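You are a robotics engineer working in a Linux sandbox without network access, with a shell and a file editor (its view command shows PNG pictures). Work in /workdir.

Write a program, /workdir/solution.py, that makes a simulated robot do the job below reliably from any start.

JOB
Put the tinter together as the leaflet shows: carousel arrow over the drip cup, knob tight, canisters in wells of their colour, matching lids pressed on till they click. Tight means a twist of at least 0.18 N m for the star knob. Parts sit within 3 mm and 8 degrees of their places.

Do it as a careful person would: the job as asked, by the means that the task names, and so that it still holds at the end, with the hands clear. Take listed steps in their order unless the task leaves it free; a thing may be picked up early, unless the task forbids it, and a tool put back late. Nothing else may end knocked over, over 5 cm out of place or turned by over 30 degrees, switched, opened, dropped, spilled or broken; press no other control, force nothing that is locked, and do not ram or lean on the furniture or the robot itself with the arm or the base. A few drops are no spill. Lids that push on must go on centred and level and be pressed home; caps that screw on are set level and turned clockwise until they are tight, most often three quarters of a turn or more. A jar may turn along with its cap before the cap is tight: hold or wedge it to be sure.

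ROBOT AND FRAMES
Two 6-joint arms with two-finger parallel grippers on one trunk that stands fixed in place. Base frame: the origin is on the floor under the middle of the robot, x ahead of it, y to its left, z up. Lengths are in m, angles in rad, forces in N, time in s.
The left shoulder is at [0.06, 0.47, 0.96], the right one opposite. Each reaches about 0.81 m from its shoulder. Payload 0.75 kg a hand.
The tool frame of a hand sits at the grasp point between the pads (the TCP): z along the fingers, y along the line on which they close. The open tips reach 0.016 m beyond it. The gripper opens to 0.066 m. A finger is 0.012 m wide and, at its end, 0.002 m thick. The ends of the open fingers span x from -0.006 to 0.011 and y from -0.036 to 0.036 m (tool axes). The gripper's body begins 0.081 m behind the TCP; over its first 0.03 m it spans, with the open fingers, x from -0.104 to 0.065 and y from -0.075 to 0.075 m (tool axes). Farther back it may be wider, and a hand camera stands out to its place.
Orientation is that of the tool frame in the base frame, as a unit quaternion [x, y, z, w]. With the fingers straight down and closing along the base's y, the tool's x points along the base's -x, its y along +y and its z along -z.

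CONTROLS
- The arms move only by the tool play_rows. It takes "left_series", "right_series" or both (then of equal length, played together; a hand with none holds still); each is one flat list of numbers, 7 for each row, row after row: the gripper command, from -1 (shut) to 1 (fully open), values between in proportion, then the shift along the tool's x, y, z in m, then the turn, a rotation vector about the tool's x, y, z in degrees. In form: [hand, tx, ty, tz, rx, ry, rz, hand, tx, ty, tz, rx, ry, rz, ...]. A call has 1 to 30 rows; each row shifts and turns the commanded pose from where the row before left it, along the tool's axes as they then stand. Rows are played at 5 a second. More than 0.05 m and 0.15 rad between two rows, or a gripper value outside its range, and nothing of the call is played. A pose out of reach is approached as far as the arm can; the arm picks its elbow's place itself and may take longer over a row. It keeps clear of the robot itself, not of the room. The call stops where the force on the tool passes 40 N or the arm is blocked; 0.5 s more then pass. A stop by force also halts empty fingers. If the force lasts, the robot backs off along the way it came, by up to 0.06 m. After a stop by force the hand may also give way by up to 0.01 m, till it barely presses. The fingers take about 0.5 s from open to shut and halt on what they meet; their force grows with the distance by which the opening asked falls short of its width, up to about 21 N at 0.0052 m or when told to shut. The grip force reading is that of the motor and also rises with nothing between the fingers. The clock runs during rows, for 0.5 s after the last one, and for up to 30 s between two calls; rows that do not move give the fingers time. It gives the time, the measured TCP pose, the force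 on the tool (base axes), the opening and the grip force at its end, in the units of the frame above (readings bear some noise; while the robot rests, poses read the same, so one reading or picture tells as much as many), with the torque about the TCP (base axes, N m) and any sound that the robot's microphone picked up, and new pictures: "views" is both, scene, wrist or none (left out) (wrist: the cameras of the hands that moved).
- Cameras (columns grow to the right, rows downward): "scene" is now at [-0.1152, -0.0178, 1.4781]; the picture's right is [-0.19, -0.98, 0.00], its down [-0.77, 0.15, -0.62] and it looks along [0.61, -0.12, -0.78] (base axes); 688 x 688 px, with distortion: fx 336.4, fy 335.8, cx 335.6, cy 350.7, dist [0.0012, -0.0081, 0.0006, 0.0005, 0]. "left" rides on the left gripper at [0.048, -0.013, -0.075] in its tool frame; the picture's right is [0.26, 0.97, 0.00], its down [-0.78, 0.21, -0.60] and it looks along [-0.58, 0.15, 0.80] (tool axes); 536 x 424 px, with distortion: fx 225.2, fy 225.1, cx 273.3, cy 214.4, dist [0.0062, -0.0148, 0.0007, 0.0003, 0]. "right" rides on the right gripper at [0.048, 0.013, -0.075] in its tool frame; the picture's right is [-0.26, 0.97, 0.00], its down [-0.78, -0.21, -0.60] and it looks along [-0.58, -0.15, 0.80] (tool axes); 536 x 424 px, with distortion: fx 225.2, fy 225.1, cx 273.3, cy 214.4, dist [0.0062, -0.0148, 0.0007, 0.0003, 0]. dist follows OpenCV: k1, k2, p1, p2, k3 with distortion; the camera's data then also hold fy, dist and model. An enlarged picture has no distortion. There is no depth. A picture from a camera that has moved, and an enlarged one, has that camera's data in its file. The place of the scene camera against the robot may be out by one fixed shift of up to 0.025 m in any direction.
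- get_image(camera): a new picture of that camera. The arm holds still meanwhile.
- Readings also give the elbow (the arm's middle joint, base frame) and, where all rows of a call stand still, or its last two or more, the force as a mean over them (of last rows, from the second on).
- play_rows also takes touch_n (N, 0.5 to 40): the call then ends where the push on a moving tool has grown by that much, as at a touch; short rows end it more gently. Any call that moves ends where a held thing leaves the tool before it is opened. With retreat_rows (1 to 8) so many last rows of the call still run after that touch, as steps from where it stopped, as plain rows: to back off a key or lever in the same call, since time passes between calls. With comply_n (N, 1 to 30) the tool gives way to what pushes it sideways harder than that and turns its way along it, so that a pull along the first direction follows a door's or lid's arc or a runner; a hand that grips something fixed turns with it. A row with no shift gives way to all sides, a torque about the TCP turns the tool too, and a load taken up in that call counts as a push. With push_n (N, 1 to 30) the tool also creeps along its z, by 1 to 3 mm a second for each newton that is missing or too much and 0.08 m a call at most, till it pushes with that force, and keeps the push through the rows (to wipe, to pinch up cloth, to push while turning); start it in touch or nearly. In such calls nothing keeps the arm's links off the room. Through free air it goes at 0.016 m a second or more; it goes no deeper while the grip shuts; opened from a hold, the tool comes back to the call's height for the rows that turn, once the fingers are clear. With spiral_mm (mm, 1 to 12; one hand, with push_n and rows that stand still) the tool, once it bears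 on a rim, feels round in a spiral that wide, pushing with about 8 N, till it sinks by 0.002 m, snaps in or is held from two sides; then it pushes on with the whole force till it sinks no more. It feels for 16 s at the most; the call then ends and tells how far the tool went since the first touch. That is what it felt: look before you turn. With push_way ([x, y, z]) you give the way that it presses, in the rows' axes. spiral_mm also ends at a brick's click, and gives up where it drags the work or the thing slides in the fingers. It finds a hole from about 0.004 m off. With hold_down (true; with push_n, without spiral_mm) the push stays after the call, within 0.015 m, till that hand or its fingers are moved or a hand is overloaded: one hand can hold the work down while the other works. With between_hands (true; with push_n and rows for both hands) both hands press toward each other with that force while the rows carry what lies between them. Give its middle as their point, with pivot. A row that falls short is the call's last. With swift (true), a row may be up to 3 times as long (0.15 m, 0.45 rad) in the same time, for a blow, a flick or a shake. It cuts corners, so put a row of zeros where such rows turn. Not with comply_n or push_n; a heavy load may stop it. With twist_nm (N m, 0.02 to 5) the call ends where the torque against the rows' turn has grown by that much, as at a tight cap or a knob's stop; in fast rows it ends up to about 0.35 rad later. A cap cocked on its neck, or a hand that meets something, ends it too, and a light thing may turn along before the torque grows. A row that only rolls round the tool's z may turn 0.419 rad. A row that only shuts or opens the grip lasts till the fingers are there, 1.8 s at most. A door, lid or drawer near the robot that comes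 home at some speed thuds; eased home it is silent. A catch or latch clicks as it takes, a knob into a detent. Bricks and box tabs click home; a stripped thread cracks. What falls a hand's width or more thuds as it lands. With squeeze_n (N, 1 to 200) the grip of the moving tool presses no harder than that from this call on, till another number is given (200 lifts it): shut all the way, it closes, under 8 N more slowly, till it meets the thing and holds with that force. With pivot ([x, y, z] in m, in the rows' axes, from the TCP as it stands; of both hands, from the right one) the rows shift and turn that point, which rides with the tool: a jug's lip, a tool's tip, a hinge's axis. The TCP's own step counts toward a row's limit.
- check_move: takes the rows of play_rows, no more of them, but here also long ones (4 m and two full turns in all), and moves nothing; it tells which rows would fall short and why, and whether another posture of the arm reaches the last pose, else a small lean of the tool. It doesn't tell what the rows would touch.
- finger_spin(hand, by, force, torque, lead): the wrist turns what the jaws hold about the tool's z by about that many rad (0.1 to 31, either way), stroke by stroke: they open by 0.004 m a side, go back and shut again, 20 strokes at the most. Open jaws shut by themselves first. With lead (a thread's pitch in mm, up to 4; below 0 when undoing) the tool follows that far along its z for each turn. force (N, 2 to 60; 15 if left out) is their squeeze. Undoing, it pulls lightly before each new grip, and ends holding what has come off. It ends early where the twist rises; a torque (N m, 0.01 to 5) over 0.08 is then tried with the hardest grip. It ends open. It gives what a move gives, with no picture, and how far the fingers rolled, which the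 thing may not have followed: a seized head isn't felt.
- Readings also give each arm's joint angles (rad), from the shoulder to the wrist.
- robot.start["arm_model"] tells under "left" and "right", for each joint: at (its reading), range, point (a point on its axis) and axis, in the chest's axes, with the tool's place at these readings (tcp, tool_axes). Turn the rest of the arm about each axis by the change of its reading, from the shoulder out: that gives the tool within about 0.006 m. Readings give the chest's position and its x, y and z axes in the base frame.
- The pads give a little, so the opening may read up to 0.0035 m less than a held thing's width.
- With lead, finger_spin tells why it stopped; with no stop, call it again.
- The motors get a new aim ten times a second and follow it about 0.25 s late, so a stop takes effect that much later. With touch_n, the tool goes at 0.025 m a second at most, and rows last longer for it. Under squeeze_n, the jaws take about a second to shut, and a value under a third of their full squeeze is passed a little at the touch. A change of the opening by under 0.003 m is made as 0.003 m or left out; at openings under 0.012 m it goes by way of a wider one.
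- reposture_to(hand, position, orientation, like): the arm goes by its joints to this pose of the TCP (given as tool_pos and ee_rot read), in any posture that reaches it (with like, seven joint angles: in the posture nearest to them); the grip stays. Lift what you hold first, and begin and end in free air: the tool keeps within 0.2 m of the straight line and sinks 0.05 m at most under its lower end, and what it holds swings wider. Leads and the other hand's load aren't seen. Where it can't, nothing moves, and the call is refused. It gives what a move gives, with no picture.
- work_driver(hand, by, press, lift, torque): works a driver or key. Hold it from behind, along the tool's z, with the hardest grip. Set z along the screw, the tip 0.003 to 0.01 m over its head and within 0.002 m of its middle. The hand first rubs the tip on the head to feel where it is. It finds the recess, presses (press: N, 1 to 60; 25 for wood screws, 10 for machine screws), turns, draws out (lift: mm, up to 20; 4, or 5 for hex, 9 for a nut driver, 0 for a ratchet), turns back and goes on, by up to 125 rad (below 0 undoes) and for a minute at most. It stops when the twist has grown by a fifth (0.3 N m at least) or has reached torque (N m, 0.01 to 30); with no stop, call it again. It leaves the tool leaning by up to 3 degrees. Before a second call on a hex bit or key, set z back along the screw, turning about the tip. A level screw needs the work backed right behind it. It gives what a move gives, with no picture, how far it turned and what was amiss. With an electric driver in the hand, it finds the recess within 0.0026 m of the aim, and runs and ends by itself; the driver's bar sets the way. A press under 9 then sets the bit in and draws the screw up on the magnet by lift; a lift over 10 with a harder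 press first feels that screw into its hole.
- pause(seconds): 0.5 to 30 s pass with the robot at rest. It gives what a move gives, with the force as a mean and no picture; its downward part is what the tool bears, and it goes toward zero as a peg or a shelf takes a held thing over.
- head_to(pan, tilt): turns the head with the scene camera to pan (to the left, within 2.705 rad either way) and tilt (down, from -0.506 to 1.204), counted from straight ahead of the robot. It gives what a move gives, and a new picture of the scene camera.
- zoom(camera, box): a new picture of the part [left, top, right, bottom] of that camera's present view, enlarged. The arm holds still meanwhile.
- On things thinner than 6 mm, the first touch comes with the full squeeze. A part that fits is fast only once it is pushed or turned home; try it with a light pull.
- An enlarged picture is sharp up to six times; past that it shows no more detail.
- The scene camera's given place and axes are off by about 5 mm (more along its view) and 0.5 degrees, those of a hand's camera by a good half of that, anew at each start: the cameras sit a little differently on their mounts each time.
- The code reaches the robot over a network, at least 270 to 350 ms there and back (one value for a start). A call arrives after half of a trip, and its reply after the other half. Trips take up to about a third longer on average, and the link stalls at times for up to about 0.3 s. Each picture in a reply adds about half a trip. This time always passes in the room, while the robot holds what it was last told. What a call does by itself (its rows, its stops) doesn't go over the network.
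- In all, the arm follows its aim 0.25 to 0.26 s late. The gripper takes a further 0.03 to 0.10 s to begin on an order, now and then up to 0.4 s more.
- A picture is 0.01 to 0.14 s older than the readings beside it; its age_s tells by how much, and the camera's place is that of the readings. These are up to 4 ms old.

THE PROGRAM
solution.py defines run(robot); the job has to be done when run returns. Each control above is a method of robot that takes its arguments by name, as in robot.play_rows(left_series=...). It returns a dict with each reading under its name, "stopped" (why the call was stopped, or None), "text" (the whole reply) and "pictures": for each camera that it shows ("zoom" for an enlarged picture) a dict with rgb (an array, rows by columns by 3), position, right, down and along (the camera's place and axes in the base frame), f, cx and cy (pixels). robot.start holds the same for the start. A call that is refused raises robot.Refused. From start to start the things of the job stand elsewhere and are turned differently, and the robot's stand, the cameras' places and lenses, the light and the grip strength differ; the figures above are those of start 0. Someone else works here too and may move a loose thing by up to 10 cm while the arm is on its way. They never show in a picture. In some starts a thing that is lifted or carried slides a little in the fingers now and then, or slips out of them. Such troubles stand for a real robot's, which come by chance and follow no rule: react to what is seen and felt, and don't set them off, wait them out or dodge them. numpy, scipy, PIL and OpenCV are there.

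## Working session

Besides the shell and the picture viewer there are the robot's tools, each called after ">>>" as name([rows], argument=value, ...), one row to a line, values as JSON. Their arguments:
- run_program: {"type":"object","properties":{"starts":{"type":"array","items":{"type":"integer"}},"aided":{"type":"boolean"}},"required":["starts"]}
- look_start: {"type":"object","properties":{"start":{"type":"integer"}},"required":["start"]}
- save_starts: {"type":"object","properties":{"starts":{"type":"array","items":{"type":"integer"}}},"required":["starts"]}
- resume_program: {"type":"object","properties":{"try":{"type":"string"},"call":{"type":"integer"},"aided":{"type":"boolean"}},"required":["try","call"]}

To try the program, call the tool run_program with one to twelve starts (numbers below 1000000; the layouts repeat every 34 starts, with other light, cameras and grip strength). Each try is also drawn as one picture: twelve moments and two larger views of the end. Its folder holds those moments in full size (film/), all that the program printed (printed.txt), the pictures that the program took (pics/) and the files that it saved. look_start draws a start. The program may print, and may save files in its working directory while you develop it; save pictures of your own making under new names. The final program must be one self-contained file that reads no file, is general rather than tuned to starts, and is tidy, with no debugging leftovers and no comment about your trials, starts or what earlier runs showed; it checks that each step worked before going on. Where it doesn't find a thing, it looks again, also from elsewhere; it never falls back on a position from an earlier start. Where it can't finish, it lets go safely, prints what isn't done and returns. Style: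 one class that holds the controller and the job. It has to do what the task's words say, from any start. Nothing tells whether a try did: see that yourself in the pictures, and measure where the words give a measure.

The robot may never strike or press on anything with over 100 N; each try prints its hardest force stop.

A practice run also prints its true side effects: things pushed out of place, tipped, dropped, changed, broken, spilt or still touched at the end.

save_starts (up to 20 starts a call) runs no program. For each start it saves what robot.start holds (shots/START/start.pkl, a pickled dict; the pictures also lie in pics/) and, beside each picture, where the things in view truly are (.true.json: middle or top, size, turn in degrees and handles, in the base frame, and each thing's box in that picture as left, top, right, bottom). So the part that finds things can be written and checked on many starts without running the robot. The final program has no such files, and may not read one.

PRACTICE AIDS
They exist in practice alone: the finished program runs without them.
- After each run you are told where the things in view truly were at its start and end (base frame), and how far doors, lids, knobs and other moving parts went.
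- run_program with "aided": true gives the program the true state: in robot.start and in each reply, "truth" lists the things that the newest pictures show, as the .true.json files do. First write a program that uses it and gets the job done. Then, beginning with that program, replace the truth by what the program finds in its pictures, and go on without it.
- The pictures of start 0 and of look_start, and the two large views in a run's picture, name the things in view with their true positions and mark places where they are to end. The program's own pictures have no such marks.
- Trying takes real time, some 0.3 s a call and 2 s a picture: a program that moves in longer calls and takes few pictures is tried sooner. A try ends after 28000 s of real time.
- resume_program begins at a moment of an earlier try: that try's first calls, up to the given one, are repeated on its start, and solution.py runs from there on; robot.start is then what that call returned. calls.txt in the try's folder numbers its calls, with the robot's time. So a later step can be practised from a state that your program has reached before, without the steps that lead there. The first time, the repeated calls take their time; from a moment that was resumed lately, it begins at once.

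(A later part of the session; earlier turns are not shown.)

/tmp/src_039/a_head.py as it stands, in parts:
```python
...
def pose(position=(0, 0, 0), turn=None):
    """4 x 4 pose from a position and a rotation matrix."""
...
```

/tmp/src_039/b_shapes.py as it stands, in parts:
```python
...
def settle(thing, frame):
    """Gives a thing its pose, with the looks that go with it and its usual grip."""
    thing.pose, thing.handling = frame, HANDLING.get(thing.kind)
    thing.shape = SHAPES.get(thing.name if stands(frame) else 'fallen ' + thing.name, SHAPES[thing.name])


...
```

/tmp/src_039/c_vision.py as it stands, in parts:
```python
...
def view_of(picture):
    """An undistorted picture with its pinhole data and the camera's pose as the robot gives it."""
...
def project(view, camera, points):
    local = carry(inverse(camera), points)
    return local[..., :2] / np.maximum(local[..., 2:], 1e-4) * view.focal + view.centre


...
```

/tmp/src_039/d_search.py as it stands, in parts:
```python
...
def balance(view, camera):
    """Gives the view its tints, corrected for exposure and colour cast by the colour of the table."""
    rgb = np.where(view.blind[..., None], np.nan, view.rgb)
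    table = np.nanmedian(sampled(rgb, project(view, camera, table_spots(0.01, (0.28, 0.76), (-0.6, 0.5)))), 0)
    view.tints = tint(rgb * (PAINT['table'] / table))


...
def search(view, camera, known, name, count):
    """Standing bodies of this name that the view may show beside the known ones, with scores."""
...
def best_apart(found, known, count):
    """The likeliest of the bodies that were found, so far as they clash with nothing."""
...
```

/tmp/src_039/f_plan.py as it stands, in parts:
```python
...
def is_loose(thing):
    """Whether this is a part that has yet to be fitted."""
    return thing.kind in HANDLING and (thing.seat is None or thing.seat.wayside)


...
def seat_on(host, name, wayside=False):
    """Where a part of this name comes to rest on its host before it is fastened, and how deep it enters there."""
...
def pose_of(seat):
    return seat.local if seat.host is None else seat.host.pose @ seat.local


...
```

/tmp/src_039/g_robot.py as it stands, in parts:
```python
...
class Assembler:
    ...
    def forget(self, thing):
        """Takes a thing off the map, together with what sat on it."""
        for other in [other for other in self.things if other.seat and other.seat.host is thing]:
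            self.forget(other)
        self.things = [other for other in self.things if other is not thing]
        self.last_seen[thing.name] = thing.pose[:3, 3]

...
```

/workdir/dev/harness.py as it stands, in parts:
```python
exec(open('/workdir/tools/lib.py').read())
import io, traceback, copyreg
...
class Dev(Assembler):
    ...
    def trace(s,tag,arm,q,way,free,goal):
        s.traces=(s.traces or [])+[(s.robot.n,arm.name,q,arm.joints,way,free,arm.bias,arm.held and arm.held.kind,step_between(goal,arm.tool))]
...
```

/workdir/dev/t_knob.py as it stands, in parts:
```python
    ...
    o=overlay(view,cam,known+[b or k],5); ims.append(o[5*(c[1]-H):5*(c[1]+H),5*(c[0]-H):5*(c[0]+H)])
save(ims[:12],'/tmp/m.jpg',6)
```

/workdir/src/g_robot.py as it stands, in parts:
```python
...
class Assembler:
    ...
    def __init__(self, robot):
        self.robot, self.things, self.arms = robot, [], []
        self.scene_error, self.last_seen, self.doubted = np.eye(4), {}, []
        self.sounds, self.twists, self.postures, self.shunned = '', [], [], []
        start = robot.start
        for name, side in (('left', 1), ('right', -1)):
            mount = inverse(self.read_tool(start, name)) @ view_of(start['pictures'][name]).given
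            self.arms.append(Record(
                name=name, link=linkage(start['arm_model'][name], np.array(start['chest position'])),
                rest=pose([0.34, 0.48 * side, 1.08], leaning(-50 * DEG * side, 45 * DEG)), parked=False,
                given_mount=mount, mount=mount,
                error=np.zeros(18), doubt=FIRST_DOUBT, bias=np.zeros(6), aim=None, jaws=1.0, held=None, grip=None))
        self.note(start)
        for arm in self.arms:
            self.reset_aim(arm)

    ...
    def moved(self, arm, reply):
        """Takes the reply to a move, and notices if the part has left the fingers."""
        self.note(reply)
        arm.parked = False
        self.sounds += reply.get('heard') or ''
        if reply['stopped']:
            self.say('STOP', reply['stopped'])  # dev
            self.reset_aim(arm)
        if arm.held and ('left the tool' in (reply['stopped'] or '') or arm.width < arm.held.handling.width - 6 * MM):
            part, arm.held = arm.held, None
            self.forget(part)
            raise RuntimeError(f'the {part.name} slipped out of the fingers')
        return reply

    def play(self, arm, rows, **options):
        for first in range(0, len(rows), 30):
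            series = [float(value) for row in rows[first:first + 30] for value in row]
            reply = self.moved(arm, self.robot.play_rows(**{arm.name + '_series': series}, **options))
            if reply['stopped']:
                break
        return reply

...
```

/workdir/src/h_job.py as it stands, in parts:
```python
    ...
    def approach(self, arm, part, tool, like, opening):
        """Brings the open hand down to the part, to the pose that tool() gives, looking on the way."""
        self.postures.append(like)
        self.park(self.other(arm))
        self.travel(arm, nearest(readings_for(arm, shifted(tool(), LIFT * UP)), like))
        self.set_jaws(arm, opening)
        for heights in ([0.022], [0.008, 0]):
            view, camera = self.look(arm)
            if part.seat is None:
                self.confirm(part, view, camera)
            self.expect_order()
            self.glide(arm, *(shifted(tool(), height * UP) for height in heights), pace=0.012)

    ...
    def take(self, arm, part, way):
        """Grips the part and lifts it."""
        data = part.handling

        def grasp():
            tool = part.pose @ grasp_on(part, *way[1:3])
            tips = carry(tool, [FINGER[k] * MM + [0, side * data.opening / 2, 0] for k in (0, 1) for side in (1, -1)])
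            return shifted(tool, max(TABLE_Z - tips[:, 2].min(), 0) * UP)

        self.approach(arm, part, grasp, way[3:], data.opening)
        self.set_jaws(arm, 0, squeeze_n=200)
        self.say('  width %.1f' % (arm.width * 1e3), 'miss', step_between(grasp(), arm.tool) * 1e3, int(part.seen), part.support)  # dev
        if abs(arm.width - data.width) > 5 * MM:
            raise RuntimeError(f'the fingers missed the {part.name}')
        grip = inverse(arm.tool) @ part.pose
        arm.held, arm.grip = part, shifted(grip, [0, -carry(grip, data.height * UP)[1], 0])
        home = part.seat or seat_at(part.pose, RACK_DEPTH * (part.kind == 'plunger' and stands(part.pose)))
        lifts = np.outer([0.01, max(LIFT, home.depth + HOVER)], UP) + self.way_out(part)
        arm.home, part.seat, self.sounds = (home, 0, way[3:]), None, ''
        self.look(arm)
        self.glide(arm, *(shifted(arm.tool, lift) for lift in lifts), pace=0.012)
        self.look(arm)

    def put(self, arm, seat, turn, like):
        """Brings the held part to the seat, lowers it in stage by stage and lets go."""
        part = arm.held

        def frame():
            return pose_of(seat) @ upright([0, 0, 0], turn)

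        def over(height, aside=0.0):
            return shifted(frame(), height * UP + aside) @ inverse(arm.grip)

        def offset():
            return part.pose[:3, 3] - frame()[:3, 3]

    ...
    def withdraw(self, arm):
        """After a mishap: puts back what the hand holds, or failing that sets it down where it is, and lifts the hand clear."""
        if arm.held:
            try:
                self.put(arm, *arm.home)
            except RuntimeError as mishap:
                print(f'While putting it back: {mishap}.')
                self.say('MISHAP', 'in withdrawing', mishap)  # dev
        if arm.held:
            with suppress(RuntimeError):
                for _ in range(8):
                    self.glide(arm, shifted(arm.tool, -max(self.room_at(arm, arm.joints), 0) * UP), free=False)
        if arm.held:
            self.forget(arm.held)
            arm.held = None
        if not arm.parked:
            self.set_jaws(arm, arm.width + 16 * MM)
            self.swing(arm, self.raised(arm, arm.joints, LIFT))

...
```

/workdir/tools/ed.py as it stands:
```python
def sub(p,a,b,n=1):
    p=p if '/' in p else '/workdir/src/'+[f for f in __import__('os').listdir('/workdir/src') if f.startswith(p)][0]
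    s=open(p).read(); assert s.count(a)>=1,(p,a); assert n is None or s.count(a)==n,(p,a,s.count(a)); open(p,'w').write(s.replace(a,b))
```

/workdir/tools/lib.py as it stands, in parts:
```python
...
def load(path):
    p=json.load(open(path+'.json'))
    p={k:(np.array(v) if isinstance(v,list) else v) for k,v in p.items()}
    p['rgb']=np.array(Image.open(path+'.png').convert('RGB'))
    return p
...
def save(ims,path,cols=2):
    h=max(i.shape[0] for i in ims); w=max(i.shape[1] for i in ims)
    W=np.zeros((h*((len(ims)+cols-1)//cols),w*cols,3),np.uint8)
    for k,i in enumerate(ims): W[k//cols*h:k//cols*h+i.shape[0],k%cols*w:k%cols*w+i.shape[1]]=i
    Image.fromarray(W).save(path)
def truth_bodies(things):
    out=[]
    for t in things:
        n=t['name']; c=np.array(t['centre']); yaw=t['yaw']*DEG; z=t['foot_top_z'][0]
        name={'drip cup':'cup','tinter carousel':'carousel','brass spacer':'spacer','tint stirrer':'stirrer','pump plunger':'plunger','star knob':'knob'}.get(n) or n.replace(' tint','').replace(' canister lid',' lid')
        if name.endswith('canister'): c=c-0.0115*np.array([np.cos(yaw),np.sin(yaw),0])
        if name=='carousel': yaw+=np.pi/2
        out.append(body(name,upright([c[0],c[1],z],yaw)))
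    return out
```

View /tmp/m.png

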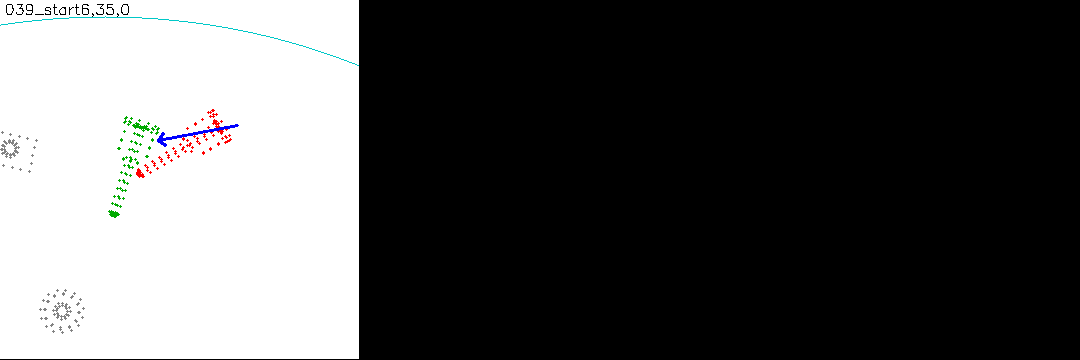

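```bash
cd /workdir && cat tools/lib.py | head -60; cat > /tmp/edge.py <<'E'
exec(open('/workdir/tools/lib.py').read())
ims=[]
for l in (0,3,11,17,22,31):
    st=pickle.load(open('/workdir/shots/%d/start.pkl'%l,'rb'))
    v=view_of(st['pictures']['scene']); cam=v.given; balance(v,cam)
    th=[]
    for n in ('carousel','base'): th+=best_apart(search(v,cam,th,n,1),th,1)
    b=[t for t in th if t.name=='base'][0]; y=b.pose[1,3]
    im=np.ascontiguousarray(np.clip(v.rgb,0,255).astype(np.uint8))
    for s in (-1,1):
        for p in project(v,cam,[(x,y+s*.6,TABLE_Z) for x in np.arange(.2,.91,.05)]):
            if np.all(np.isfinite(p)): cv2.circle(im,tuple(int(c) for c in p),2,(255,0,0),-1)
    cv2.putText(im,'%d y=%.2f'%(l,y),(10,30),0,.8,(255,255,0),2)
    ims.append(im[120:560])
save(ims,'/tmp/m.jpg',2)
E
python /tmp/edge.py
```

```text
import glob, json, pickle, os, time
from PIL import Image
_src=''.join(open(_f).read() for _f in sorted(glob.glob('/workdir/src/[a-y]_*.py')))
import linecache; linecache.cache['all.py']=(len(_src),None,_src.splitlines(True),'all.py')
exec(compile(_src,'all.py','exec'), globals())
np.set_printoptions(precision=4,suppress=True,linewidth=200)
def load(path):
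    p=json.load(open(path+'.json'))
    p={k:(np.array(v) if isinstance(v,list) else v) for k,v in p.items()}
    p['rgb']=np.array(Image.open(path+'.png').convert('RGB'))
    return p
def overlay(view,camera,bodies,sc=2,reach=2):
    im=cv2.resize(np.clip(view.rgb,0,255).astype(np.uint8),None,fx=sc,fy=sc,interpolation=cv2.INTER_CUBIC)
    cs,_=cv2.findContours(cv2.resize(view.blind,None,fx=sc,fy=sc,interpolation=cv2.INTER_NEAREST),cv2.RETR_LIST,cv2.CHAIN_APPROX_SIMPLE)
    cv2.drawContours(im,cs,-1,(90,90,160),1)
    e=visible_edges(view,camera,bodies,range(len(bodies)))
    if len(e.owner):
        g,l=match_edges(view,e,reach)
        for p,gg,ll in zip(e.pixels,g,l):
            c=(0,255,0) if (abs(gg)<1 and ll>0.25) else ((255,0,255) if ll<=0.25 else (0,255,255))
            cv2.circle(im,tuple((((p+0.5)*sc-0.5)*16).astype(int)),14,c,-1,cv2.LINE_AA,4)
    return im
def save(ims,path,cols=2):
    h=max(i.shape[0] for i in ims); w=max(i.shape[1] for i in ims)
    W=np.zeros((h*((len(ims)+cols-1)//cols),w*cols,3),np.uint8)
    for k,i in enumerate(ims): W[k//cols*h:k//cols*h+i.shape[0],k%cols*w:k%cols*w+i.shape[1]]=i
    Image.fromarray(W).save(path)
def truth_bodies(things):
    out=[]
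    for t in things:
        n=t['name']; c=np.array(t['centre']); yaw=t['yaw']*DEG; z=t['foot_top_z'][0]
        name={'drip cup':'cup','tinter carousel':'carousel','brass spacer':'spacer','tint stirrer':'stirrer','pump plunger':'plunger','star knob':'knob'}.get(n) or n.replace(' tint','').replace(' canister lid',' lid')
        if name.endswith('canister'): c=c-0.0115*np.array([np.cos(yaw),np.sin(yaw),0])
        if name=='carousel': yaw+=np.pi/2
        out.append(body(name,upright([c[0],c[1],z],yaw)))
    return out
```

View /tmp/m.jpg

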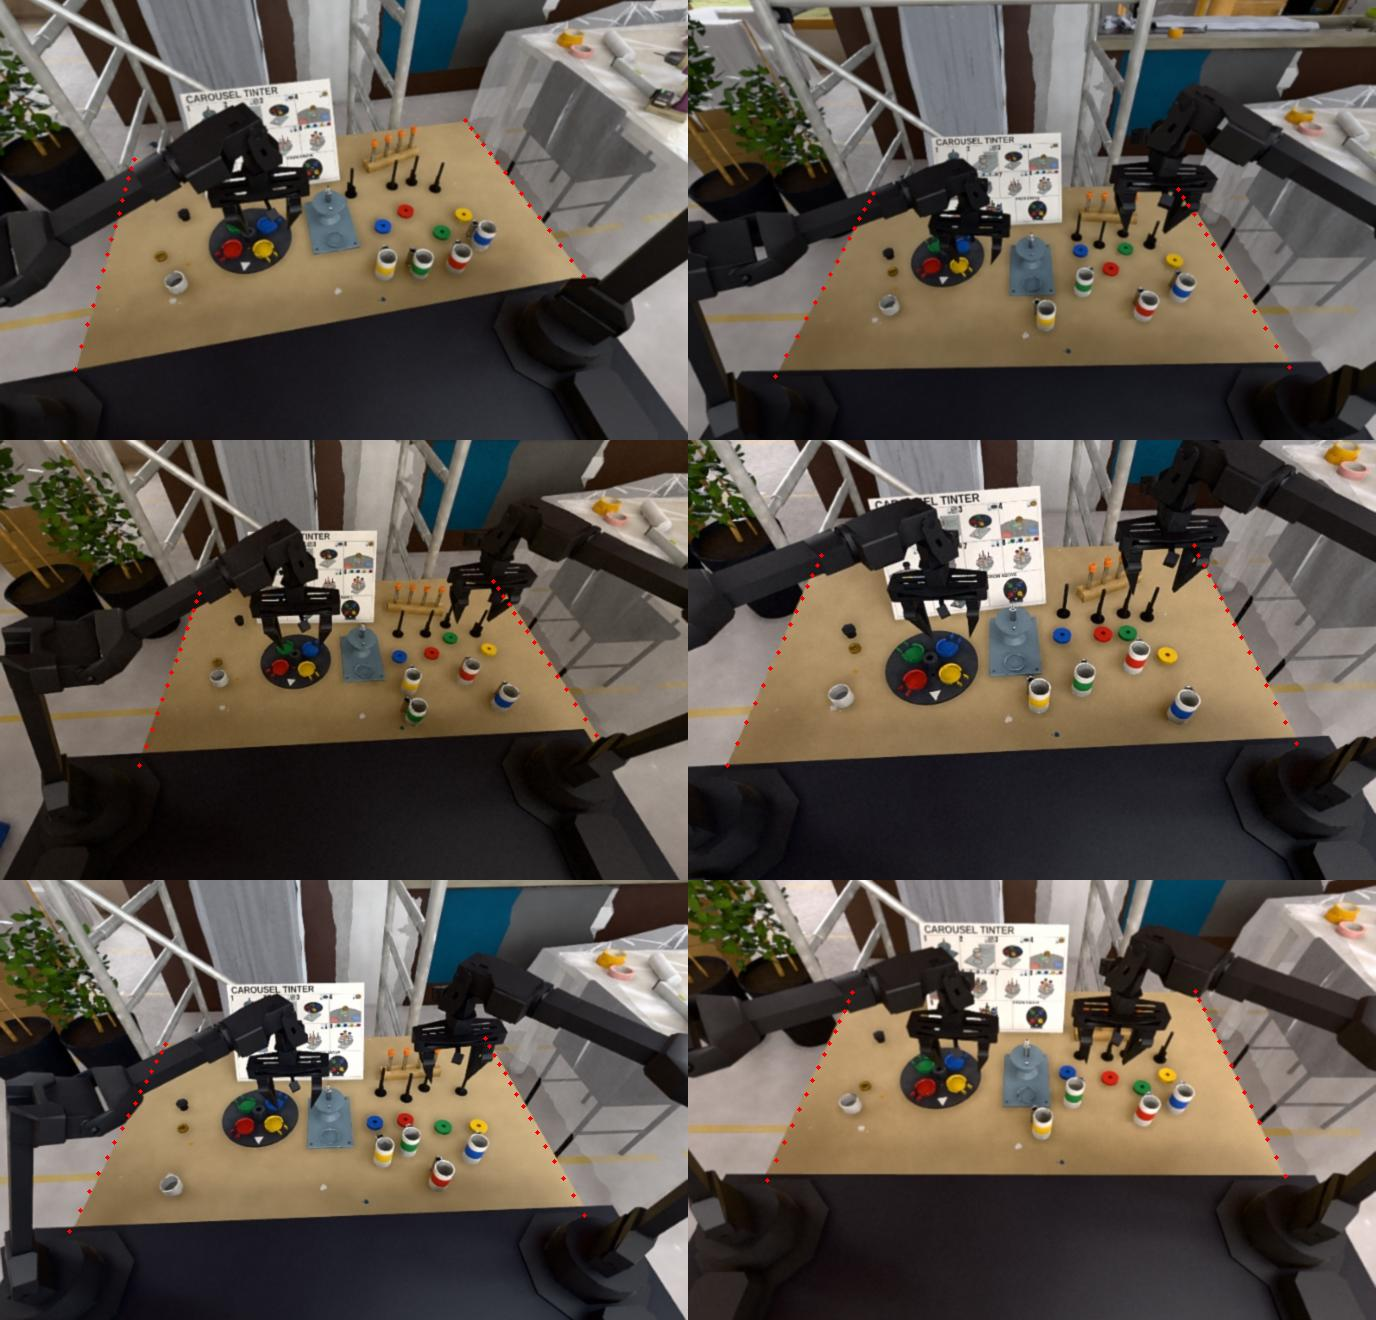

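```bash
cd /workdir && cat > dev/cfg.json <<'E'
{"until":20,"tests":[],
"starts":{
"0":{"tests":[["green canister","shove",0.29,-0.03,[60,90,120,150,180,210,240,270,300],70,0.045],["green canister","carousel"],["red lid","red canister",0.34,0.0,[0,30,60,90,120,150,180,210,240,270,300,330],108,0.06]]},
"6":{"tests":[["stirrer","shove",0.70,-0.54,[60,90,120,240,270,300],50,0.06],["stirrer","red canister"],["yellow lid","yellow canister",0.34,0.0,[0,30,60,90,120,150,180,210,240,270,300,330],100,0.07]]}
}}
E
cat dev/solution_dev.py; diff solution.py dev/solution_dev.py
```

```text
exec(open('/workdir/dev/harness.py').read())
def run(robot): (run_tests if "tests" in open("/workdir/dev/cfg.json").read() else run_steps)(robot)
```

>>> run_program(starts=[0,6])

```text
start 0: the program ran to its end; ended at 345 s after 201 calls; force stops 0; side effects: none; picture: runs/040_start0/film.png
truly, at the start (base frame, m): drip cup middle [0.387, 0.303, 0.756], turned -68.0 degrees; tinter carousel middle [0.503, 0.118, 0.757], turned -101.0 degrees; brass spacer middle [0.486, 0.356, 0.744], turned -81.0 degrees; red tint canister middle [0.318, -0.406, 0.777], turned -16.0 degrees; tint stirrer middle [0.621, -0.195, 0.794], turned 35.0 degrees; pump plunger middle [0.73, -0.292, 0.799], turned -73.0 degrees; yellow tint canister middle [0.337, -0.219, 0.777], turned -9.0 degrees; tint stirrer middle [0.631, -0.331, 0.794], turned -8.0 degrees; pump plunger middle [0.745, -0.339, 0.799], turned -73.0 degrees; blue tint canister middle [0.374, -0.495, 0.777], turned 27.0 degrees; tint stirrer middle [0.637, -0.399, 0.794], turned 5.0 degrees; pump plunger middle [0.76, -0.387, 0.799], turned -73.0 degrees; green tint canister middle [0.319, -0.299, 0.777],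 turned 23.0 degrees; tint stirrer middle [0.593, -0.462, 0.794], turned -10.0 degrees; pump plunger middle [0.774, -0.435, 0.799], turned -73.0 degrees; star knob middle [0.617, 0.303, 0.754], turned -74.0 degrees
truly, at the end (base frame, m): drip cup middle [0.387, 0.303, 0.756], turned -68.0 degrees; tinter carousel middle [0.503, 0.119, 0.757], turned -100.0 degrees; brass spacer middle [0.486, 0.356, 0.744], turned -81.0 degrees; red tint canister middle [0.316, -0.405, 0.777], turned -16.0 degrees; tint stirrer middle [0.621, -0.195, 0.794], turned 35.0 degrees; pump plunger middle [0.73, -0.292, 0.799], turned -73.0 degrees; yellow tint canister middle [0.337, -0.219, 0.777], turned -9.0 degrees; tint stirrer middle [0.631, -0.331, 0.794], turned -8.0 degrees; pump plunger middle [0.745, -0.339, 0.799], turned -73.0 degrees; blue tint canister middle [0.374, -0.495, 0.777], turned 27.0 degrees; tint stirrer middle [0.637, -0.399, 0.794], turned 5.0 degrees; pump plunger middle [0.76, -0.387, 0.799], turned -73.0 degrees; green tint canister middle [0.562, 0.16, 0.783], turned 36.0 degrees; tint stirrer middle [0.593, -0.462, 0.794], turned -10.0 degrees; pump plunger middle [0.774, -0.435, 0.799], turned -73.0 degrees; star knob middle [0.617, 0.303, 0.754], turned -74.0 degrees
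Trouble: the red lid lies the other way up.

start 6: the program ran to its end; ended at 627 s after 376 calls; force stops 0; side effects: none; picture: runs/040_start6/film.png
truly, at the start (base frame, m): drip cup middle [0.384, 0.401, 0.756], turned -87.0 degrees; tinter carousel middle [0.514, 0.229, 0.757], turned -99.0 degrees; brass spacer middle [0.483, 0.394, 0.744], turned -111.0 degrees; red tint canister middle [0.335, -0.243, 0.777], turned 6.0 degrees; tint stirrer middle [0.604, -0.14, 0.794], turned -36.0 degrees; pump plunger middle [0.721, -0.228, 0.799], turned -103.0 degrees; yellow tint canister middle [0.358, -0.086, 0.777], turned -8.0 degrees; tint stirrer middle [0.605, -0.255, 0.794], turned 4.0 degrees; pump plunger middle [0.709, -0.277, 0.799], turned -103.0 degrees; blue tint canister middle [0.444, -0.335, 0.777], turned 34.0 degrees; tint stirrer middle [0.607, -0.317, 0.794], turned 3.0 degrees; pump plunger middle [0.698, -0.325, 0.799], turned -103.0 degrees; green tint canister middle [0.447, -0.176, 0.777], turned 11.0 degrees; tint stirrer middle [0.621, -0.391, 0.794], turned -18.0 degrees; pump plunger middle [0.686, -0.374, 0.799], turned -103.0 degrees; star knob middle [0.635, 0.445, 0.754], turned -92.0 degrees
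truly, at the end (base frame, m): drip cup middle [0.384, 0.401, 0.756], turned -87.0 degrees; tinter carousel middle [0.514, 0.229, 0.757], turned -99.0 degrees; brass spacer middle [0.483, 0.394, 0.744], turned -111.0 degrees; red tint canister middle [0.333, -0.245, 0.777], turned 8.0 degrees; tint stirrer middle [0.604, -0.14, 0.794], turned -36.0 degrees; pump plunger middle [0.721, -0.228, 0.799], turned -103.0 degrees; yellow tint canister middle [0.363, -0.087, 0.777], turned -10.0 degrees; tint stirrer middle [0.605, -0.255, 0.794], turned 4.0 degrees; pump plunger middle [0.709, -0.277, 0.799], turned -103.0 degrees; blue tint canister middle [0.444, -0.335, 0.777], turned 34.0 degrees; tint stirrer middle [0.322, -0.247, 0.798], turned 35.0 degrees; pump plunger middle [0.698, -0.325, 0.799], turned -103.0 degrees; green tint canister middle [0.447, -0.176, 0.777], turned 11.0 degrees; tint stirrer middle [0.651, -0.55, 0.752], turned 71.0 degrees; pump plunger middle [0.686, -0.374, 0.799], turned -103.0 degrees; star knob middle [0.635, 0.445, 0.754], turned -92.0 degrees
120 t194 STOP stopped in row 5 (left hand): the held thing left the tool; the commanded pose is now the 
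Trouble: the yellow lid slipped out of the fingers.
Trouble: the yellow canister is not to be seen.
Trouble: the yellow canister is not to be seen.
Trouble: the yellow canister is not to be seen.
Trouble: the yellow canister is not to be seen.
Trouble: the yellow canister is not to be seen.
Trouble: the yellow canister is not to be seen.
Trouble: the yellow canister is not to be seen.
Trouble: the yellow canister is not to be seen.
Trouble: the yellow canister is not to be seen.
Trouble: the yellow canister is not to be seen.
```

```bash
cd /workdir && grep -v "  survey\|   look\|travel" runs/040_start0/trace.txt | cut -c1-230; echo; grep -v "  survey\|   look\|travel" runs/040_start6/trace.txt | cut -c1-230 | head -70
```

```text
8 t8 mount left [1.4 -1.5 -1.2 -1.8 -1.0 0.3] 0.56
10 t8 mount right [-1.2 -0.5 2.3 1.2 -1.1 -0.0] 0.39
11 t8 FLING green canister 3.25
19 t49   width 45.4 miss [0.2 0.7 -0.9 3.9 2.0 3.3] 136 0.90
22 t52 MISHAP test the right arm has no free way
28 t69   seen [0.6 0.3 0.2 2.2 0.3 -0.7]
32 t74   left [0.5 0.3 0.3 -1.4 -0.8 -0.4] 113 0.86
39 t81 == checkpoint 0
39 t81 green canister right lean/heading [30.0 100.0] 100.00 cost 1.12 0.94 [0.0 0.0 1.0 340.0 -42.5 740.0]
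46 t96   width 49.8 miss [-0.3 0.9 0.5 9.4 0.8 -0.9] 122 0.93
57 t109   seen [-0.2 -2.1 1.1 -2.6 -0.6 1.5]
61 t114   left [0.5 -1.1 0.5 2.4 0.7 3.2] 103 0.92
61 t114 == checkpoint 0
61 t114 green canister left lean/heading [30.0 240.0] 240.00 cost 0.96 0.98 final
70 t130   width 45.1 miss [-1.4 1.0 0.3 -0.2 2.2 2.4] 121 0.92
79 t140   above 10.60 [0.3 -0.5 18.4] [0.0 0.0 0.0]
81 t143   PECK green canister 10.60 0 [-0.6 -0.5 4.6]
83 t145   seen [0.9 0.2 0.2 1.9 -0.3 -6.7]
87 t150   left [0.5 0.2 0.4 0.3 -4.3 5.8] 109 0.90
87 t150 == checkpoint 1
87 t150 FLING red lid 5.93
94 t168   refit red lid 0.54 0.57 [-0.0 0.0 0.0 0.0 0.0 0.9]
96 t172   width 46.8 miss [1.3 -1.6 -0.9 -1.9 -1.1 -3.0] 123 0.54
   REFUSED reposture_to {'hand': 'right', 'position': [0.46, -0.069, 1.006], 'like': [0.71, 0.234, 0.0, 1.818, 1.488, 0.223, 0.59], 'orientation': [0.496, 0.699, 0.516, -0.004]}
102 t182 refused [6.2 2.1 19.4 17.6 -2.3 -4.2] [7.0 2.4 18.4 14.8 2.2 5.9]
113 t198   seek red lid (np.float64(0.42), [0.337, -0.028, 0.74], np.float64(1.0))
113 t198 == checkpoint 1
113 t198 == checkpoint 1
113 t198 red lid right lean/heading [30.0 130.0] 130.00 cost 1.50 1.61 final
117 t206   refit red lid 0.29 0.35 [2.4 0.1 0.0 0.0 0.0 -0.3]
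119 t208 MISHAP the red lid lies the other way up
125 t214 == checkpoint 1
125 t214 red lid left lean/heading [130.0 260.0] 0.00 cost 4.02 1.38 [-0.0 -1.0 0.0 340.0 5.6 764.0]
134 t248   width 45.6 miss [0.4 -1.8 0.6 -5.1 -2.4 -7.4] 80 0.76
146 t266   seen [-0.4 -1.6 -0.1 14.7 -1.1 -4.4]
150 t271   left [-2.0 -1.2 0.5 9.2 -0.0 -7.3] 64 0.86
150 t271 == checkpoint 1
150 t271 red lid right lean/heading [50.0 260.0] 240.00 cost 1.29 2.22 final
163 t294   width 46.5 miss [0.3 2.0 2.1 6.0 -2.7 -0.1] 79 0.99
173 t307   above 41.00 [-0.9 2.2 47.2] [0.0 0.0 0.0]
175 t310   PECK red lid 41.00 0 [-1.4 1.2 34.0]
177 t313   above 2.60 [-1.2 2.2 6.5] [0.0 0.0 0.0]
179 t315   PECK red lid 2.60 0 [-1.3 1.2 3.1]
181 t317   above 2.60 [0.2 1.5 8.3] [0.9 -0.8 0.0]
183 t320   PECK red lid 2.60 1 [-0.5 1.3 2.7]
185 t322   above 2.60 [0.7 0.1 8.3] [1.1 -1.3 0.0]
187 t324   PECK red lid 2.60 2 [-0.2 0.1 -0.5]
189 t327   seen [-0.1 0.3 -0.2 2.2 7.3 -6.4]
193 t332   left [-0.5 0.6 -0.0 -1.1 -2.7 0.0] 67 0.72
193 t332 == checkpoint 1
200 t343   pressed 25 snap [0.6 0.9 -0.1 6.2 -3.2 -2.0]
201 t345 == checkpoint 2
201 t345 == checkpoint 99

7 t6 mount left [1.1 -2.0 -3.3 1.7 -0.1 -1.5] 0.59
9 t6 mount right [-1.9 0.9 1.5 -0.3 0.2 -0.1] 0.49
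10 t6 FLING stirrer 2.73
19 t34   width 8.4 miss [0.6 -0.2 -1.4 -0.3 -3.4 -1.3] 54 0.89
35 t54   seek stirrer (np.float64(0.45), [0.704, -0.554, 0.76], np.float64(-0.1)) (np.float64(0.4), [0.704, -0.553, 0.76], np.float64(-0.1)) (np.float64(0.34), [0.702, -0.551, 0.76], np.float64(-0.1)) (np.float64(0.22), [0.694, -0
35 t54 == checkpoint 1
35 t54 BEFORE [677.7 -508.0 753.0] [-4.9 8.6 -1.3] [array([ 666., -522.,  753.,  -10.,    2.,   -1.])]
35 t54 shove stirrer right [1.7 -30.0 210.0] [671.8 -458.0 740.0] [602.8 -515.8 740.0]
49 t80   seek stirrer (np.float64(0.42), [0.687, -0.556, 0.759], np.float64(-0.1)) (np.float64(0.42), [0.687, -0.556, 0.76], np.float64(-0.1)) (np.float64(0.41), [0.689, -0.556, 0.759], np.float64(-0.1)) (np.float64(0.18), [0.661,
49 t80 == checkpoint 0
49 t80 stirrer right lean/heading [30.0 60.0] 90.00 cost 1.17 1.12 final
56 t94   width 8.7 miss [-0.4 0.4 -0.5 3.3 2.1 -3.7] 18 0.94
65 t104   above 70.00 [0.7 0.2 78.7] [0.0 0.0 0.0]
67 t107   PECK stirrer 70.00 0 [-0.6 1.5 62.4]
69 t111   seen [0.3 1.4 0.2 -2.8 1.8 -63.5]
73 t116   left [0.0 0.0 0.0 0.0 0.0 0.0] 0 0.00
73 t116 == checkpoint 1
73 t116 FLING yellow lid 5.48
83 t139   width 46.4 miss [-0.1 1.9 -0.2 0.8 -0.1 9.0] 118 0.61
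101 t164   seek yellow lid (np.float64(0.6), [0.34, 0.063, 0.74], np.float64(1.0))
101 t164 == checkpoint 1
101 t164 == checkpoint 1
101 t164 yellow lid left lean/heading [30.0 260.0] 270.00 cost 1.69 1.70 final
106 t174   refit yellow lid 0.56 0.56 [0.0 -0.1 0.0 0.0 0.0 -22.3]
108 t178   width 45.6 miss [0.9 -2.4 1.1 -5.4 -6.3 -2.6] 79 0.56
117 t188   above 41.00 [-0.8 -0.9 50.4] [0.0 0.0 0.0]
119 t191   PECK yellow lid 41.00 0 [-0.1 -0.4 35.4]
120 t194 STOP stopped in row 5 (left hand): the held thing left the tool; the commanded pose is now the measured one
120 t194 MISHAP the yellow lid slipped out of the fingers
127 t200   seek yellow canister
127 t200   seek yellow lid (np.float64(0.27), [0.381, -0.084, 0.74], np.float64(1.0)) (np.float64(0.24), [0.39, -0.086, 0.764], np.float64(0.0)) (np.float64(0.19), [0.371, -0.079, 0.764], np.float64(-0.1)) (np.float64(0.19), [0.38
127 t200 == checkpoint 1
130 t209   seek yellow canister
133 t214   seek yellow canister
137 t222   seek yellow canister
143 t233   seek yellow canister
148 t242   seek yellow canister
152 t249   seek yellow canister
156 t256   seek yellow canister
160 t263   seek yellow canister
163 t267   seek yellow canister
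168 t276   seek yellow canister
172 t283   seek yellow canister
175 t288   seek yellow canister
184 t304   seek yellow canister
194 t321   seek yellow canister
194 t321 MISHAP the yellow canister is not to be seen
203 t333   seek yellow canister
203 t333 == checkpoint 1
206 t341   seek yellow canister
209 t345   seek yellow canister
213 t353   seek yellow canister
219 t364   seek yellow canister
224 t374   seek yellow canister
228 t380   seek yellow canister
232 t387   seek yellow canister
236 t394   seek yellow canister
239 t398   seek yellow canister
244 t407   seek yellow canister
248 t414   seek yellow canister
251 t419   seek yellow canister
260 t435   seek yellow canister
270 t453   seek yellow canister
270 t453 MISHAP the yellow canister is not to be seen
279 t464   seek yellow canister
279 t464 == checkpoint 1
282 t472   seek yellow canister
285 t476   seek yellow canister
289 t485   seek yellow canister
295 t496   seek yellow canister
```

```bash
cd /workdir && cat dev/t_slips.py; python dev/t_slips.py 20 2>&1 | cut -c1-200 | tail -40; ls runs/040_start6/*.jpg | head -50 | tr '\n' ' '
```

```text
import glob,re,pickle,numpy as np,sys
tot=0;lifts=0
for f in sorted(glob.glob('/workdir/runs/0[2-9]*/trace.txt')):
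    run=f.split('/')[-2]
    if int(run[:3])<int(sys.argv[1]): continue
    L=open(f).read().splitlines(); out=[]; n=0
    try: log=pickle.load(open(f.replace('trace.txt','log.pkl'),'rb'))[0]
    except Exception: continue
    by={e[0]:e for e in log}; drop=False
    for i,l in enumerate(L):
        if 'lean/heading' in l: hand='left' if ' left lean' in l else 'right'; drop=False
        if '  width' in l: g=int(l.split()[0]); n+=1
        if 'DROPPING' in l: drop=True
        if 'slipped' in l and not drop:
            c=int(l.split()[0]); p0=np.array(by[g][3][hand+'_tool_pos']); p=np.array(by[c][3][hand+'_tool_pos'])
            s=[x for x in L[i:i+60] if ' seek ' in x][:1]
            m=re.search(r'\[([^\]]*)\], np.float64\(([^)]*)\)',s[0]) if s else None
            land=np.array(m.group(1).split(','),float) if m else None
            out.append('#%d %s call+%d up %.0f side %.0f -> %s'%(n,l.split('the ')[1].split(' slip')[0],c-g,1e3*(p-p0)[2],1e3*np.linalg.norm((p-p0)[:2]),'%.0f mm z%s'%(1e3*np.linalg.norm(land[:2]-p[:2]),m.group(2)) if m else '?'))
    lifts+=n; tot+=len(out)
    if n>=8 or out: print(run,n,out)
print(tot,lifts)
020_start104 25 []
023_start114 20 []
023_start115 23 []
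023_start116 23 []
027_start105 23 []
027_start139 24 []
031_start117 12 []
031_start118 13 []
032_start0 17 []
032_start2 17 []
033_start119 12 []
033_start120 13 []
035_start210 39 ['#18 stirrer call+4 up 119 side 6 -> 53 mm z-0.2', '#21 green lid call+4 up 177 side 3 -> 16 mm z1.0']
035_start212 25 []
035_start213 23 []
036_start224 4 ['#1 cup call+5 up 114 side 298 -> 103 mm z1.0']
038_start231 25 []
038_start232 23 ['#9 green canister call+4 up 177 side 6 -> 317 mm z0.0', '#11 blue canister call+5 up 125 side 0 -> 125 mm z0.0']
038_start233 10 ['#7 green canister call+4 up 140 side 7 -> 95 mm z0.0']
038_start234 24 []
040_start6 4 ['#4 yellow lid call+12 up 84 side 138 -> ?']
7 465
runs/040_start6/look_10.jpg runs/040_start6/look_104.jpg runs/040_start6/look_106.jpg runs/040_start6/look_109.jpg runs/040_start6/look_111.jpg runs/040_start6/look_115.jpg runs/040_start6/look_117.jpg runs/040_start6/look_119.jpg runs/040_start6/look_130.jpg runs/040_start6/look_133.jpg runs/040_start6/look_137.jpg runs/040_start6/look_143.jpg runs/040_start6/look_148.jpg runs/040_start6/look_15.jpg runs/040_start6/look_152.jpg runs/040_start6/look_156.jpg runs/040_start6/look_160.jpg runs/040_start6/look_163.jpg runs/040_start6/look_168.jpg runs/040_start6/look_17.jpg runs/040_start6/look_172.jpg runs/040_start6/look_175.jpg runs/040_start6/look_184.jpg runs/040_start6/look_194.jpg runs/040_start6/look_20.jpg runs/040_start6/look_206.jpg runs/040_start6/look_209.jpg runs/040_start6/look_213.jpg runs/040_start6/look_219.jpg runs/040_start6/look_22.jpg runs/040_start6/look_224.jpg runs/040_start6/look_228.jpg runs/040_start6/look_232.jpg runs/040_start6/look_236.jpg runs/040_start6/look_239.jpg runs/040_start6/look_244.jpg runs/040_start6/look_248.jpg runs/040_start6/look_251.jpg runs/040_start6/look_260.jpg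 runs/040_start6/look_270.jpg runs/040_start6/look_282.jpg runs/040_start6/look_285.jpg runs/040_start6/look_289.jpg runs/040_start6/look_295.jpg runs/040_start6/look_300.jpg runs/040_start6/look_304.jpg runs/040_start6/look_308.jpg runs/040_start6/look_312.jpg runs/040_start6/look_315.jpg runs/040_start6/look_320.jpg 
```

```bash
cd /workdir && python - <<'E'
from PIL import Image
a=Image.open('runs/040_start6/survey_127.jpg'); print(a.size)
b=Image.open('runs/040_start6/look_119.jpg'); print(b.size)
W=Image.new('RGB',(1400,640))
W.paste(b.resize((int(b.width*640/b.height),640)),(0,0))
w,h=a.size
W.paste(a.crop((int(w*.38),int(h*.3),int(w*.68),int(h*.9))).resize((590,640)),(810,0))
W.save('/tmp/m.jpg')
E
```

```text
(1417, 690)
(1072, 848)
```

View /tmp/m.jpg

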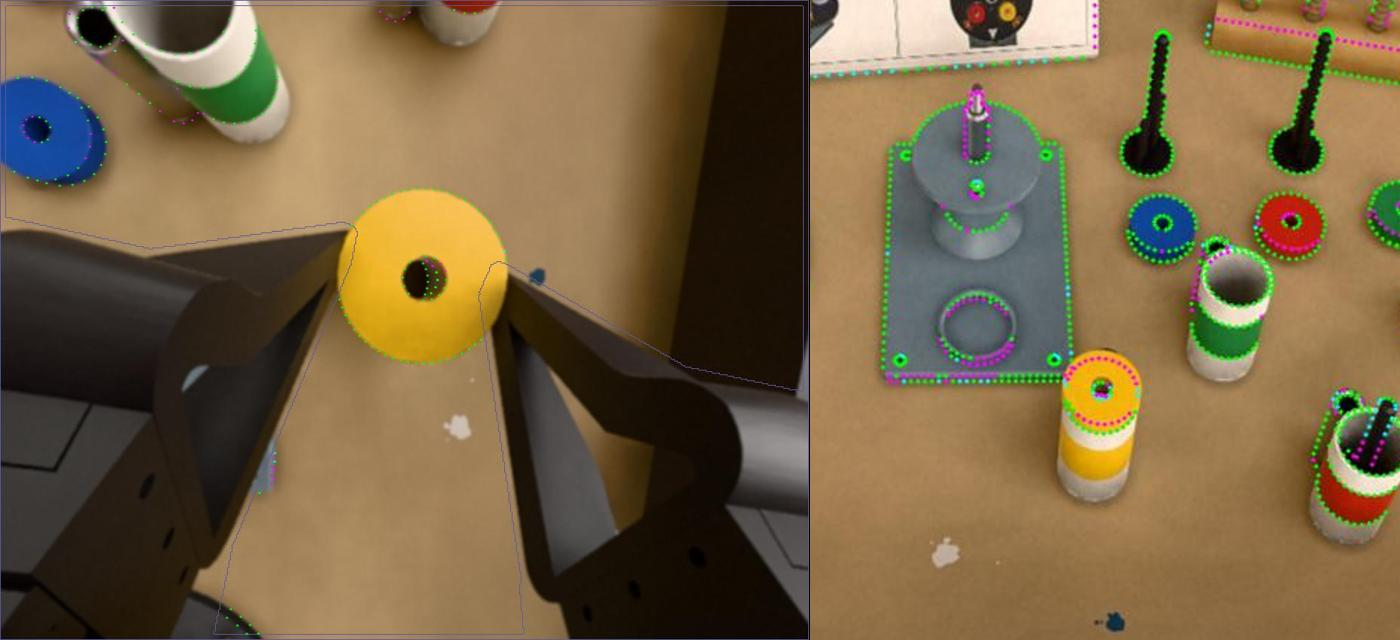

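```bash
cd /workdir && python - <<'E'
exec(open('tools/ed.py').read())
sub('g_','''            part, arm.held = arm.held, None
            self.forget(part)
            raise RuntimeError(f'the {part.name} slipped out of the fingers')
''','''            raise RuntimeError(f'the {self.lose(arm).name} slipped out of the fingers')
''')
sub('g_','''    def play(self, arm, rows, **options):
''','''    def lose(self, arm):
        """The hand's part has fallen: from right over a seat most likely onto that, otherwise anywhere. Returns it."""
        part, seat, arm.held = arm.held, arm.seat, None
        if seat.host and np.linalg.norm((part.pose - pose_of(seat))[:2, 3]) < 0.01:
            part.seat = seat_on(seat.host, part.name, wayside=True)
            settle(part, pose_of(seat))
        else:
            self.forget(part)
        return part

    def play(self, arm, rows, **options):
''')
sub('h_','''        if arm.held:
            self.forget(arm.held)
            arm.held = None
''','''        if arm.held:
            self.lose(arm)
''')
sub('h_','''        arm.home, part.seat, self.sounds = (home, 0, way[3:]), None, \'\'
''','''        arm.home, arm.seat, part.seat, self.sounds = (home, 0, way[3:]), home, None, \'\'
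''')
sub('h_','''        part = arm.held

        def frame():''','''        part, arm.seat = arm.held, seat

        def frame():''')
sub('h_','''            if part.seat is None:
                self.confirm''','''            if is_loose(part):
                self.confirm''')
sub('h_','''        if abs(arm.width - data.width) > 5 * MM:
            raise''','''        if abs(arm.width - data.width) > 5 * MM:
            self.forget(part)
            raise''')
E
grep -n "survey" runs/035_start210/trace.txt | grep "True" | awk '{print $4,$5,$6,$7,$8}' | sort | head -60
```

```text
blue canister 32 0.75 0.37
blue canister 32 0.78 0.38
blue canister 32 0.81 0.40
blue canister 32 0.81 0.40
blue canister 33 0.70 0.34
blue canister 33 0.73 0.37
blue canister 33 0.76 0.38
blue canister 34 0.71 0.34
blue canister 34 0.71 0.35
blue canister 34 0.71 0.35
blue canister 34 0.74 0.36
blue canister 34 0.79 0.39
blue canister 35 0.66 0.33
blue canister 35 0.71 0.36
blue canister 36 0.67 0.35
blue canister 71 0.69 0.42
blue canister 71 0.70 0.43
blue canister 71 0.75 0.45
blue canister 72 0.72 0.43
blue canister 75 0.80 0.46
blue canister 75 0.81 0.47
blue lid 45 0.29 0.19
blue lid 45 0.33 0.22
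blue lid 45 0.42 0.28
blue lid 46 0.26 0.17
blue lid 46 0.28 0.18
blue lid 46 0.28 0.19
blue lid 46 0.30 0.19
blue lid 46 0.33 0.21
blue lid 46 0.33 0.21
blue lid 46 0.35 0.23
blue lid 46 0.35 0.24
blue lid 47 0.28 0.18
blue lid 48 0.25 0.16
blue lid 48 0.31 0.20
blue lid 49 0.41 0.27
carousel 277 0.58 0.25 True
carousel 277 0.58 0.26 True
carousel 277 0.58 0.26 True
carousel 278 0.58 0.25 True
carousel 278 0.58 0.25 True
carousel 278 0.58 0.25 True
carousel 278 0.59 0.26 True
carousel 279 0.57 0.25 True
carousel 279 0.57 0.25 True
carousel 279 0.58 0.25 True
carousel 279 0.58 0.26 True
carousel 280 0.57 0.26 True
carousel 280 0.58 0.25 True
carousel 280 0.58 0.26 True
carousel 280 0.60 0.26 True
carousel 287 0.56 0.24 True
carousel 287 0.57 0.24 True
carousel 288 0.57 0.24 True
carousel 288 0.58 0.25 True
carousel 288 0.61 0.26 True
carousel 289 0.58 0.25 True
cup 35 0.46 0.28 True
cup 35 0.51 0.31 True
cup 36 0.44 0.26 True
```

```bash
cd /workdir && python - <<'E'
import glob,collections
d=collections.defaultdict(list); s=collections.defaultdict(list)
for f in sorted(glob.glob('runs/03[4-9]*/trace.txt')):
    k=None
    for l in open(f):
        w=l.split()
        if 'lean/heading' in l: k=l.split(' lean/')[0].split()[-2]; fin=l.strip().endswith('final')
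        if '  left [' in l and k and fin: d[k].append((int(w[-2]),float(w[-1])))
        if '  survey' in l and w[-1]=='True': s[w[-5]].append((int(w[-4]),float(w[-2])))
import numpy as np
for k,v in d.items(): v=np.array(v); print(k,len(v),np.percentile(v[:,0],[0,10,50,90,100]),np.percentile(v[v[:,0]>8,1],[0,10,50]) if (v[:,0]>8).any() else '')
print()
for k,v in s.items(): v=np.array(v); print(k,len(v),np.percentile(v[:,0],[0,10,50,90,100]),np.percentile(v[:,1],[0,10,50]))
E
```

```text
cup 16 [ 98.   98.5 105.5 112.5 114. ] [0.87  0.975 1.   ]
carousel 16 [365.  367.5 386.  409.  416. ] [0.67  0.705 0.735]
spacer 7 [36.  41.4 47.  49.8 54. ] [0.47  0.554 0.83 ]
knob 7 [23.  23.6 24.  24.  24. ] [0.   0.   0.08]
canister 28 [ 93.   99.7 107.5 113.9 117. ] [0.83  0.84  0.875]
stirrer 24 [ 0.  0.  4. 13. 20.] [0.08  0.089 0.265]
lid 34 [41.  47.  49.5 52.7 54. ] [0.08  0.843 0.955]
plunger 16 [ 8.   9.  10.  12.5 13. ] [0.42  0.722 0.85 ]

carousel 72 [274. 276. 289. 334. 507.] [0.24 0.25 0.31]
canister 255 [ 30.   38.   76.  119.6 124. ] [0.27 0.37 0.49]
cup 84 [31. 34. 35. 60. 62.] [0.14 0.22 0.29]
knob 70 [ 9. 10. 17. 18. 19.] [0.02 0.04 0.07]
spacer 72 [13. 15. 23. 27. 36.] [0.16 0.18 0.23]
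stirrer 177 [11.  12.6 16.  24.  24. ] [0.    0.006 0.06 ]
lid 110 [35.  43.  47.5 52.  53. ] [0.05 0.16 0.41]
plunger 18 [20.  21.7 24.5 26.3 28. ] [0.41  0.524 0.575]
```

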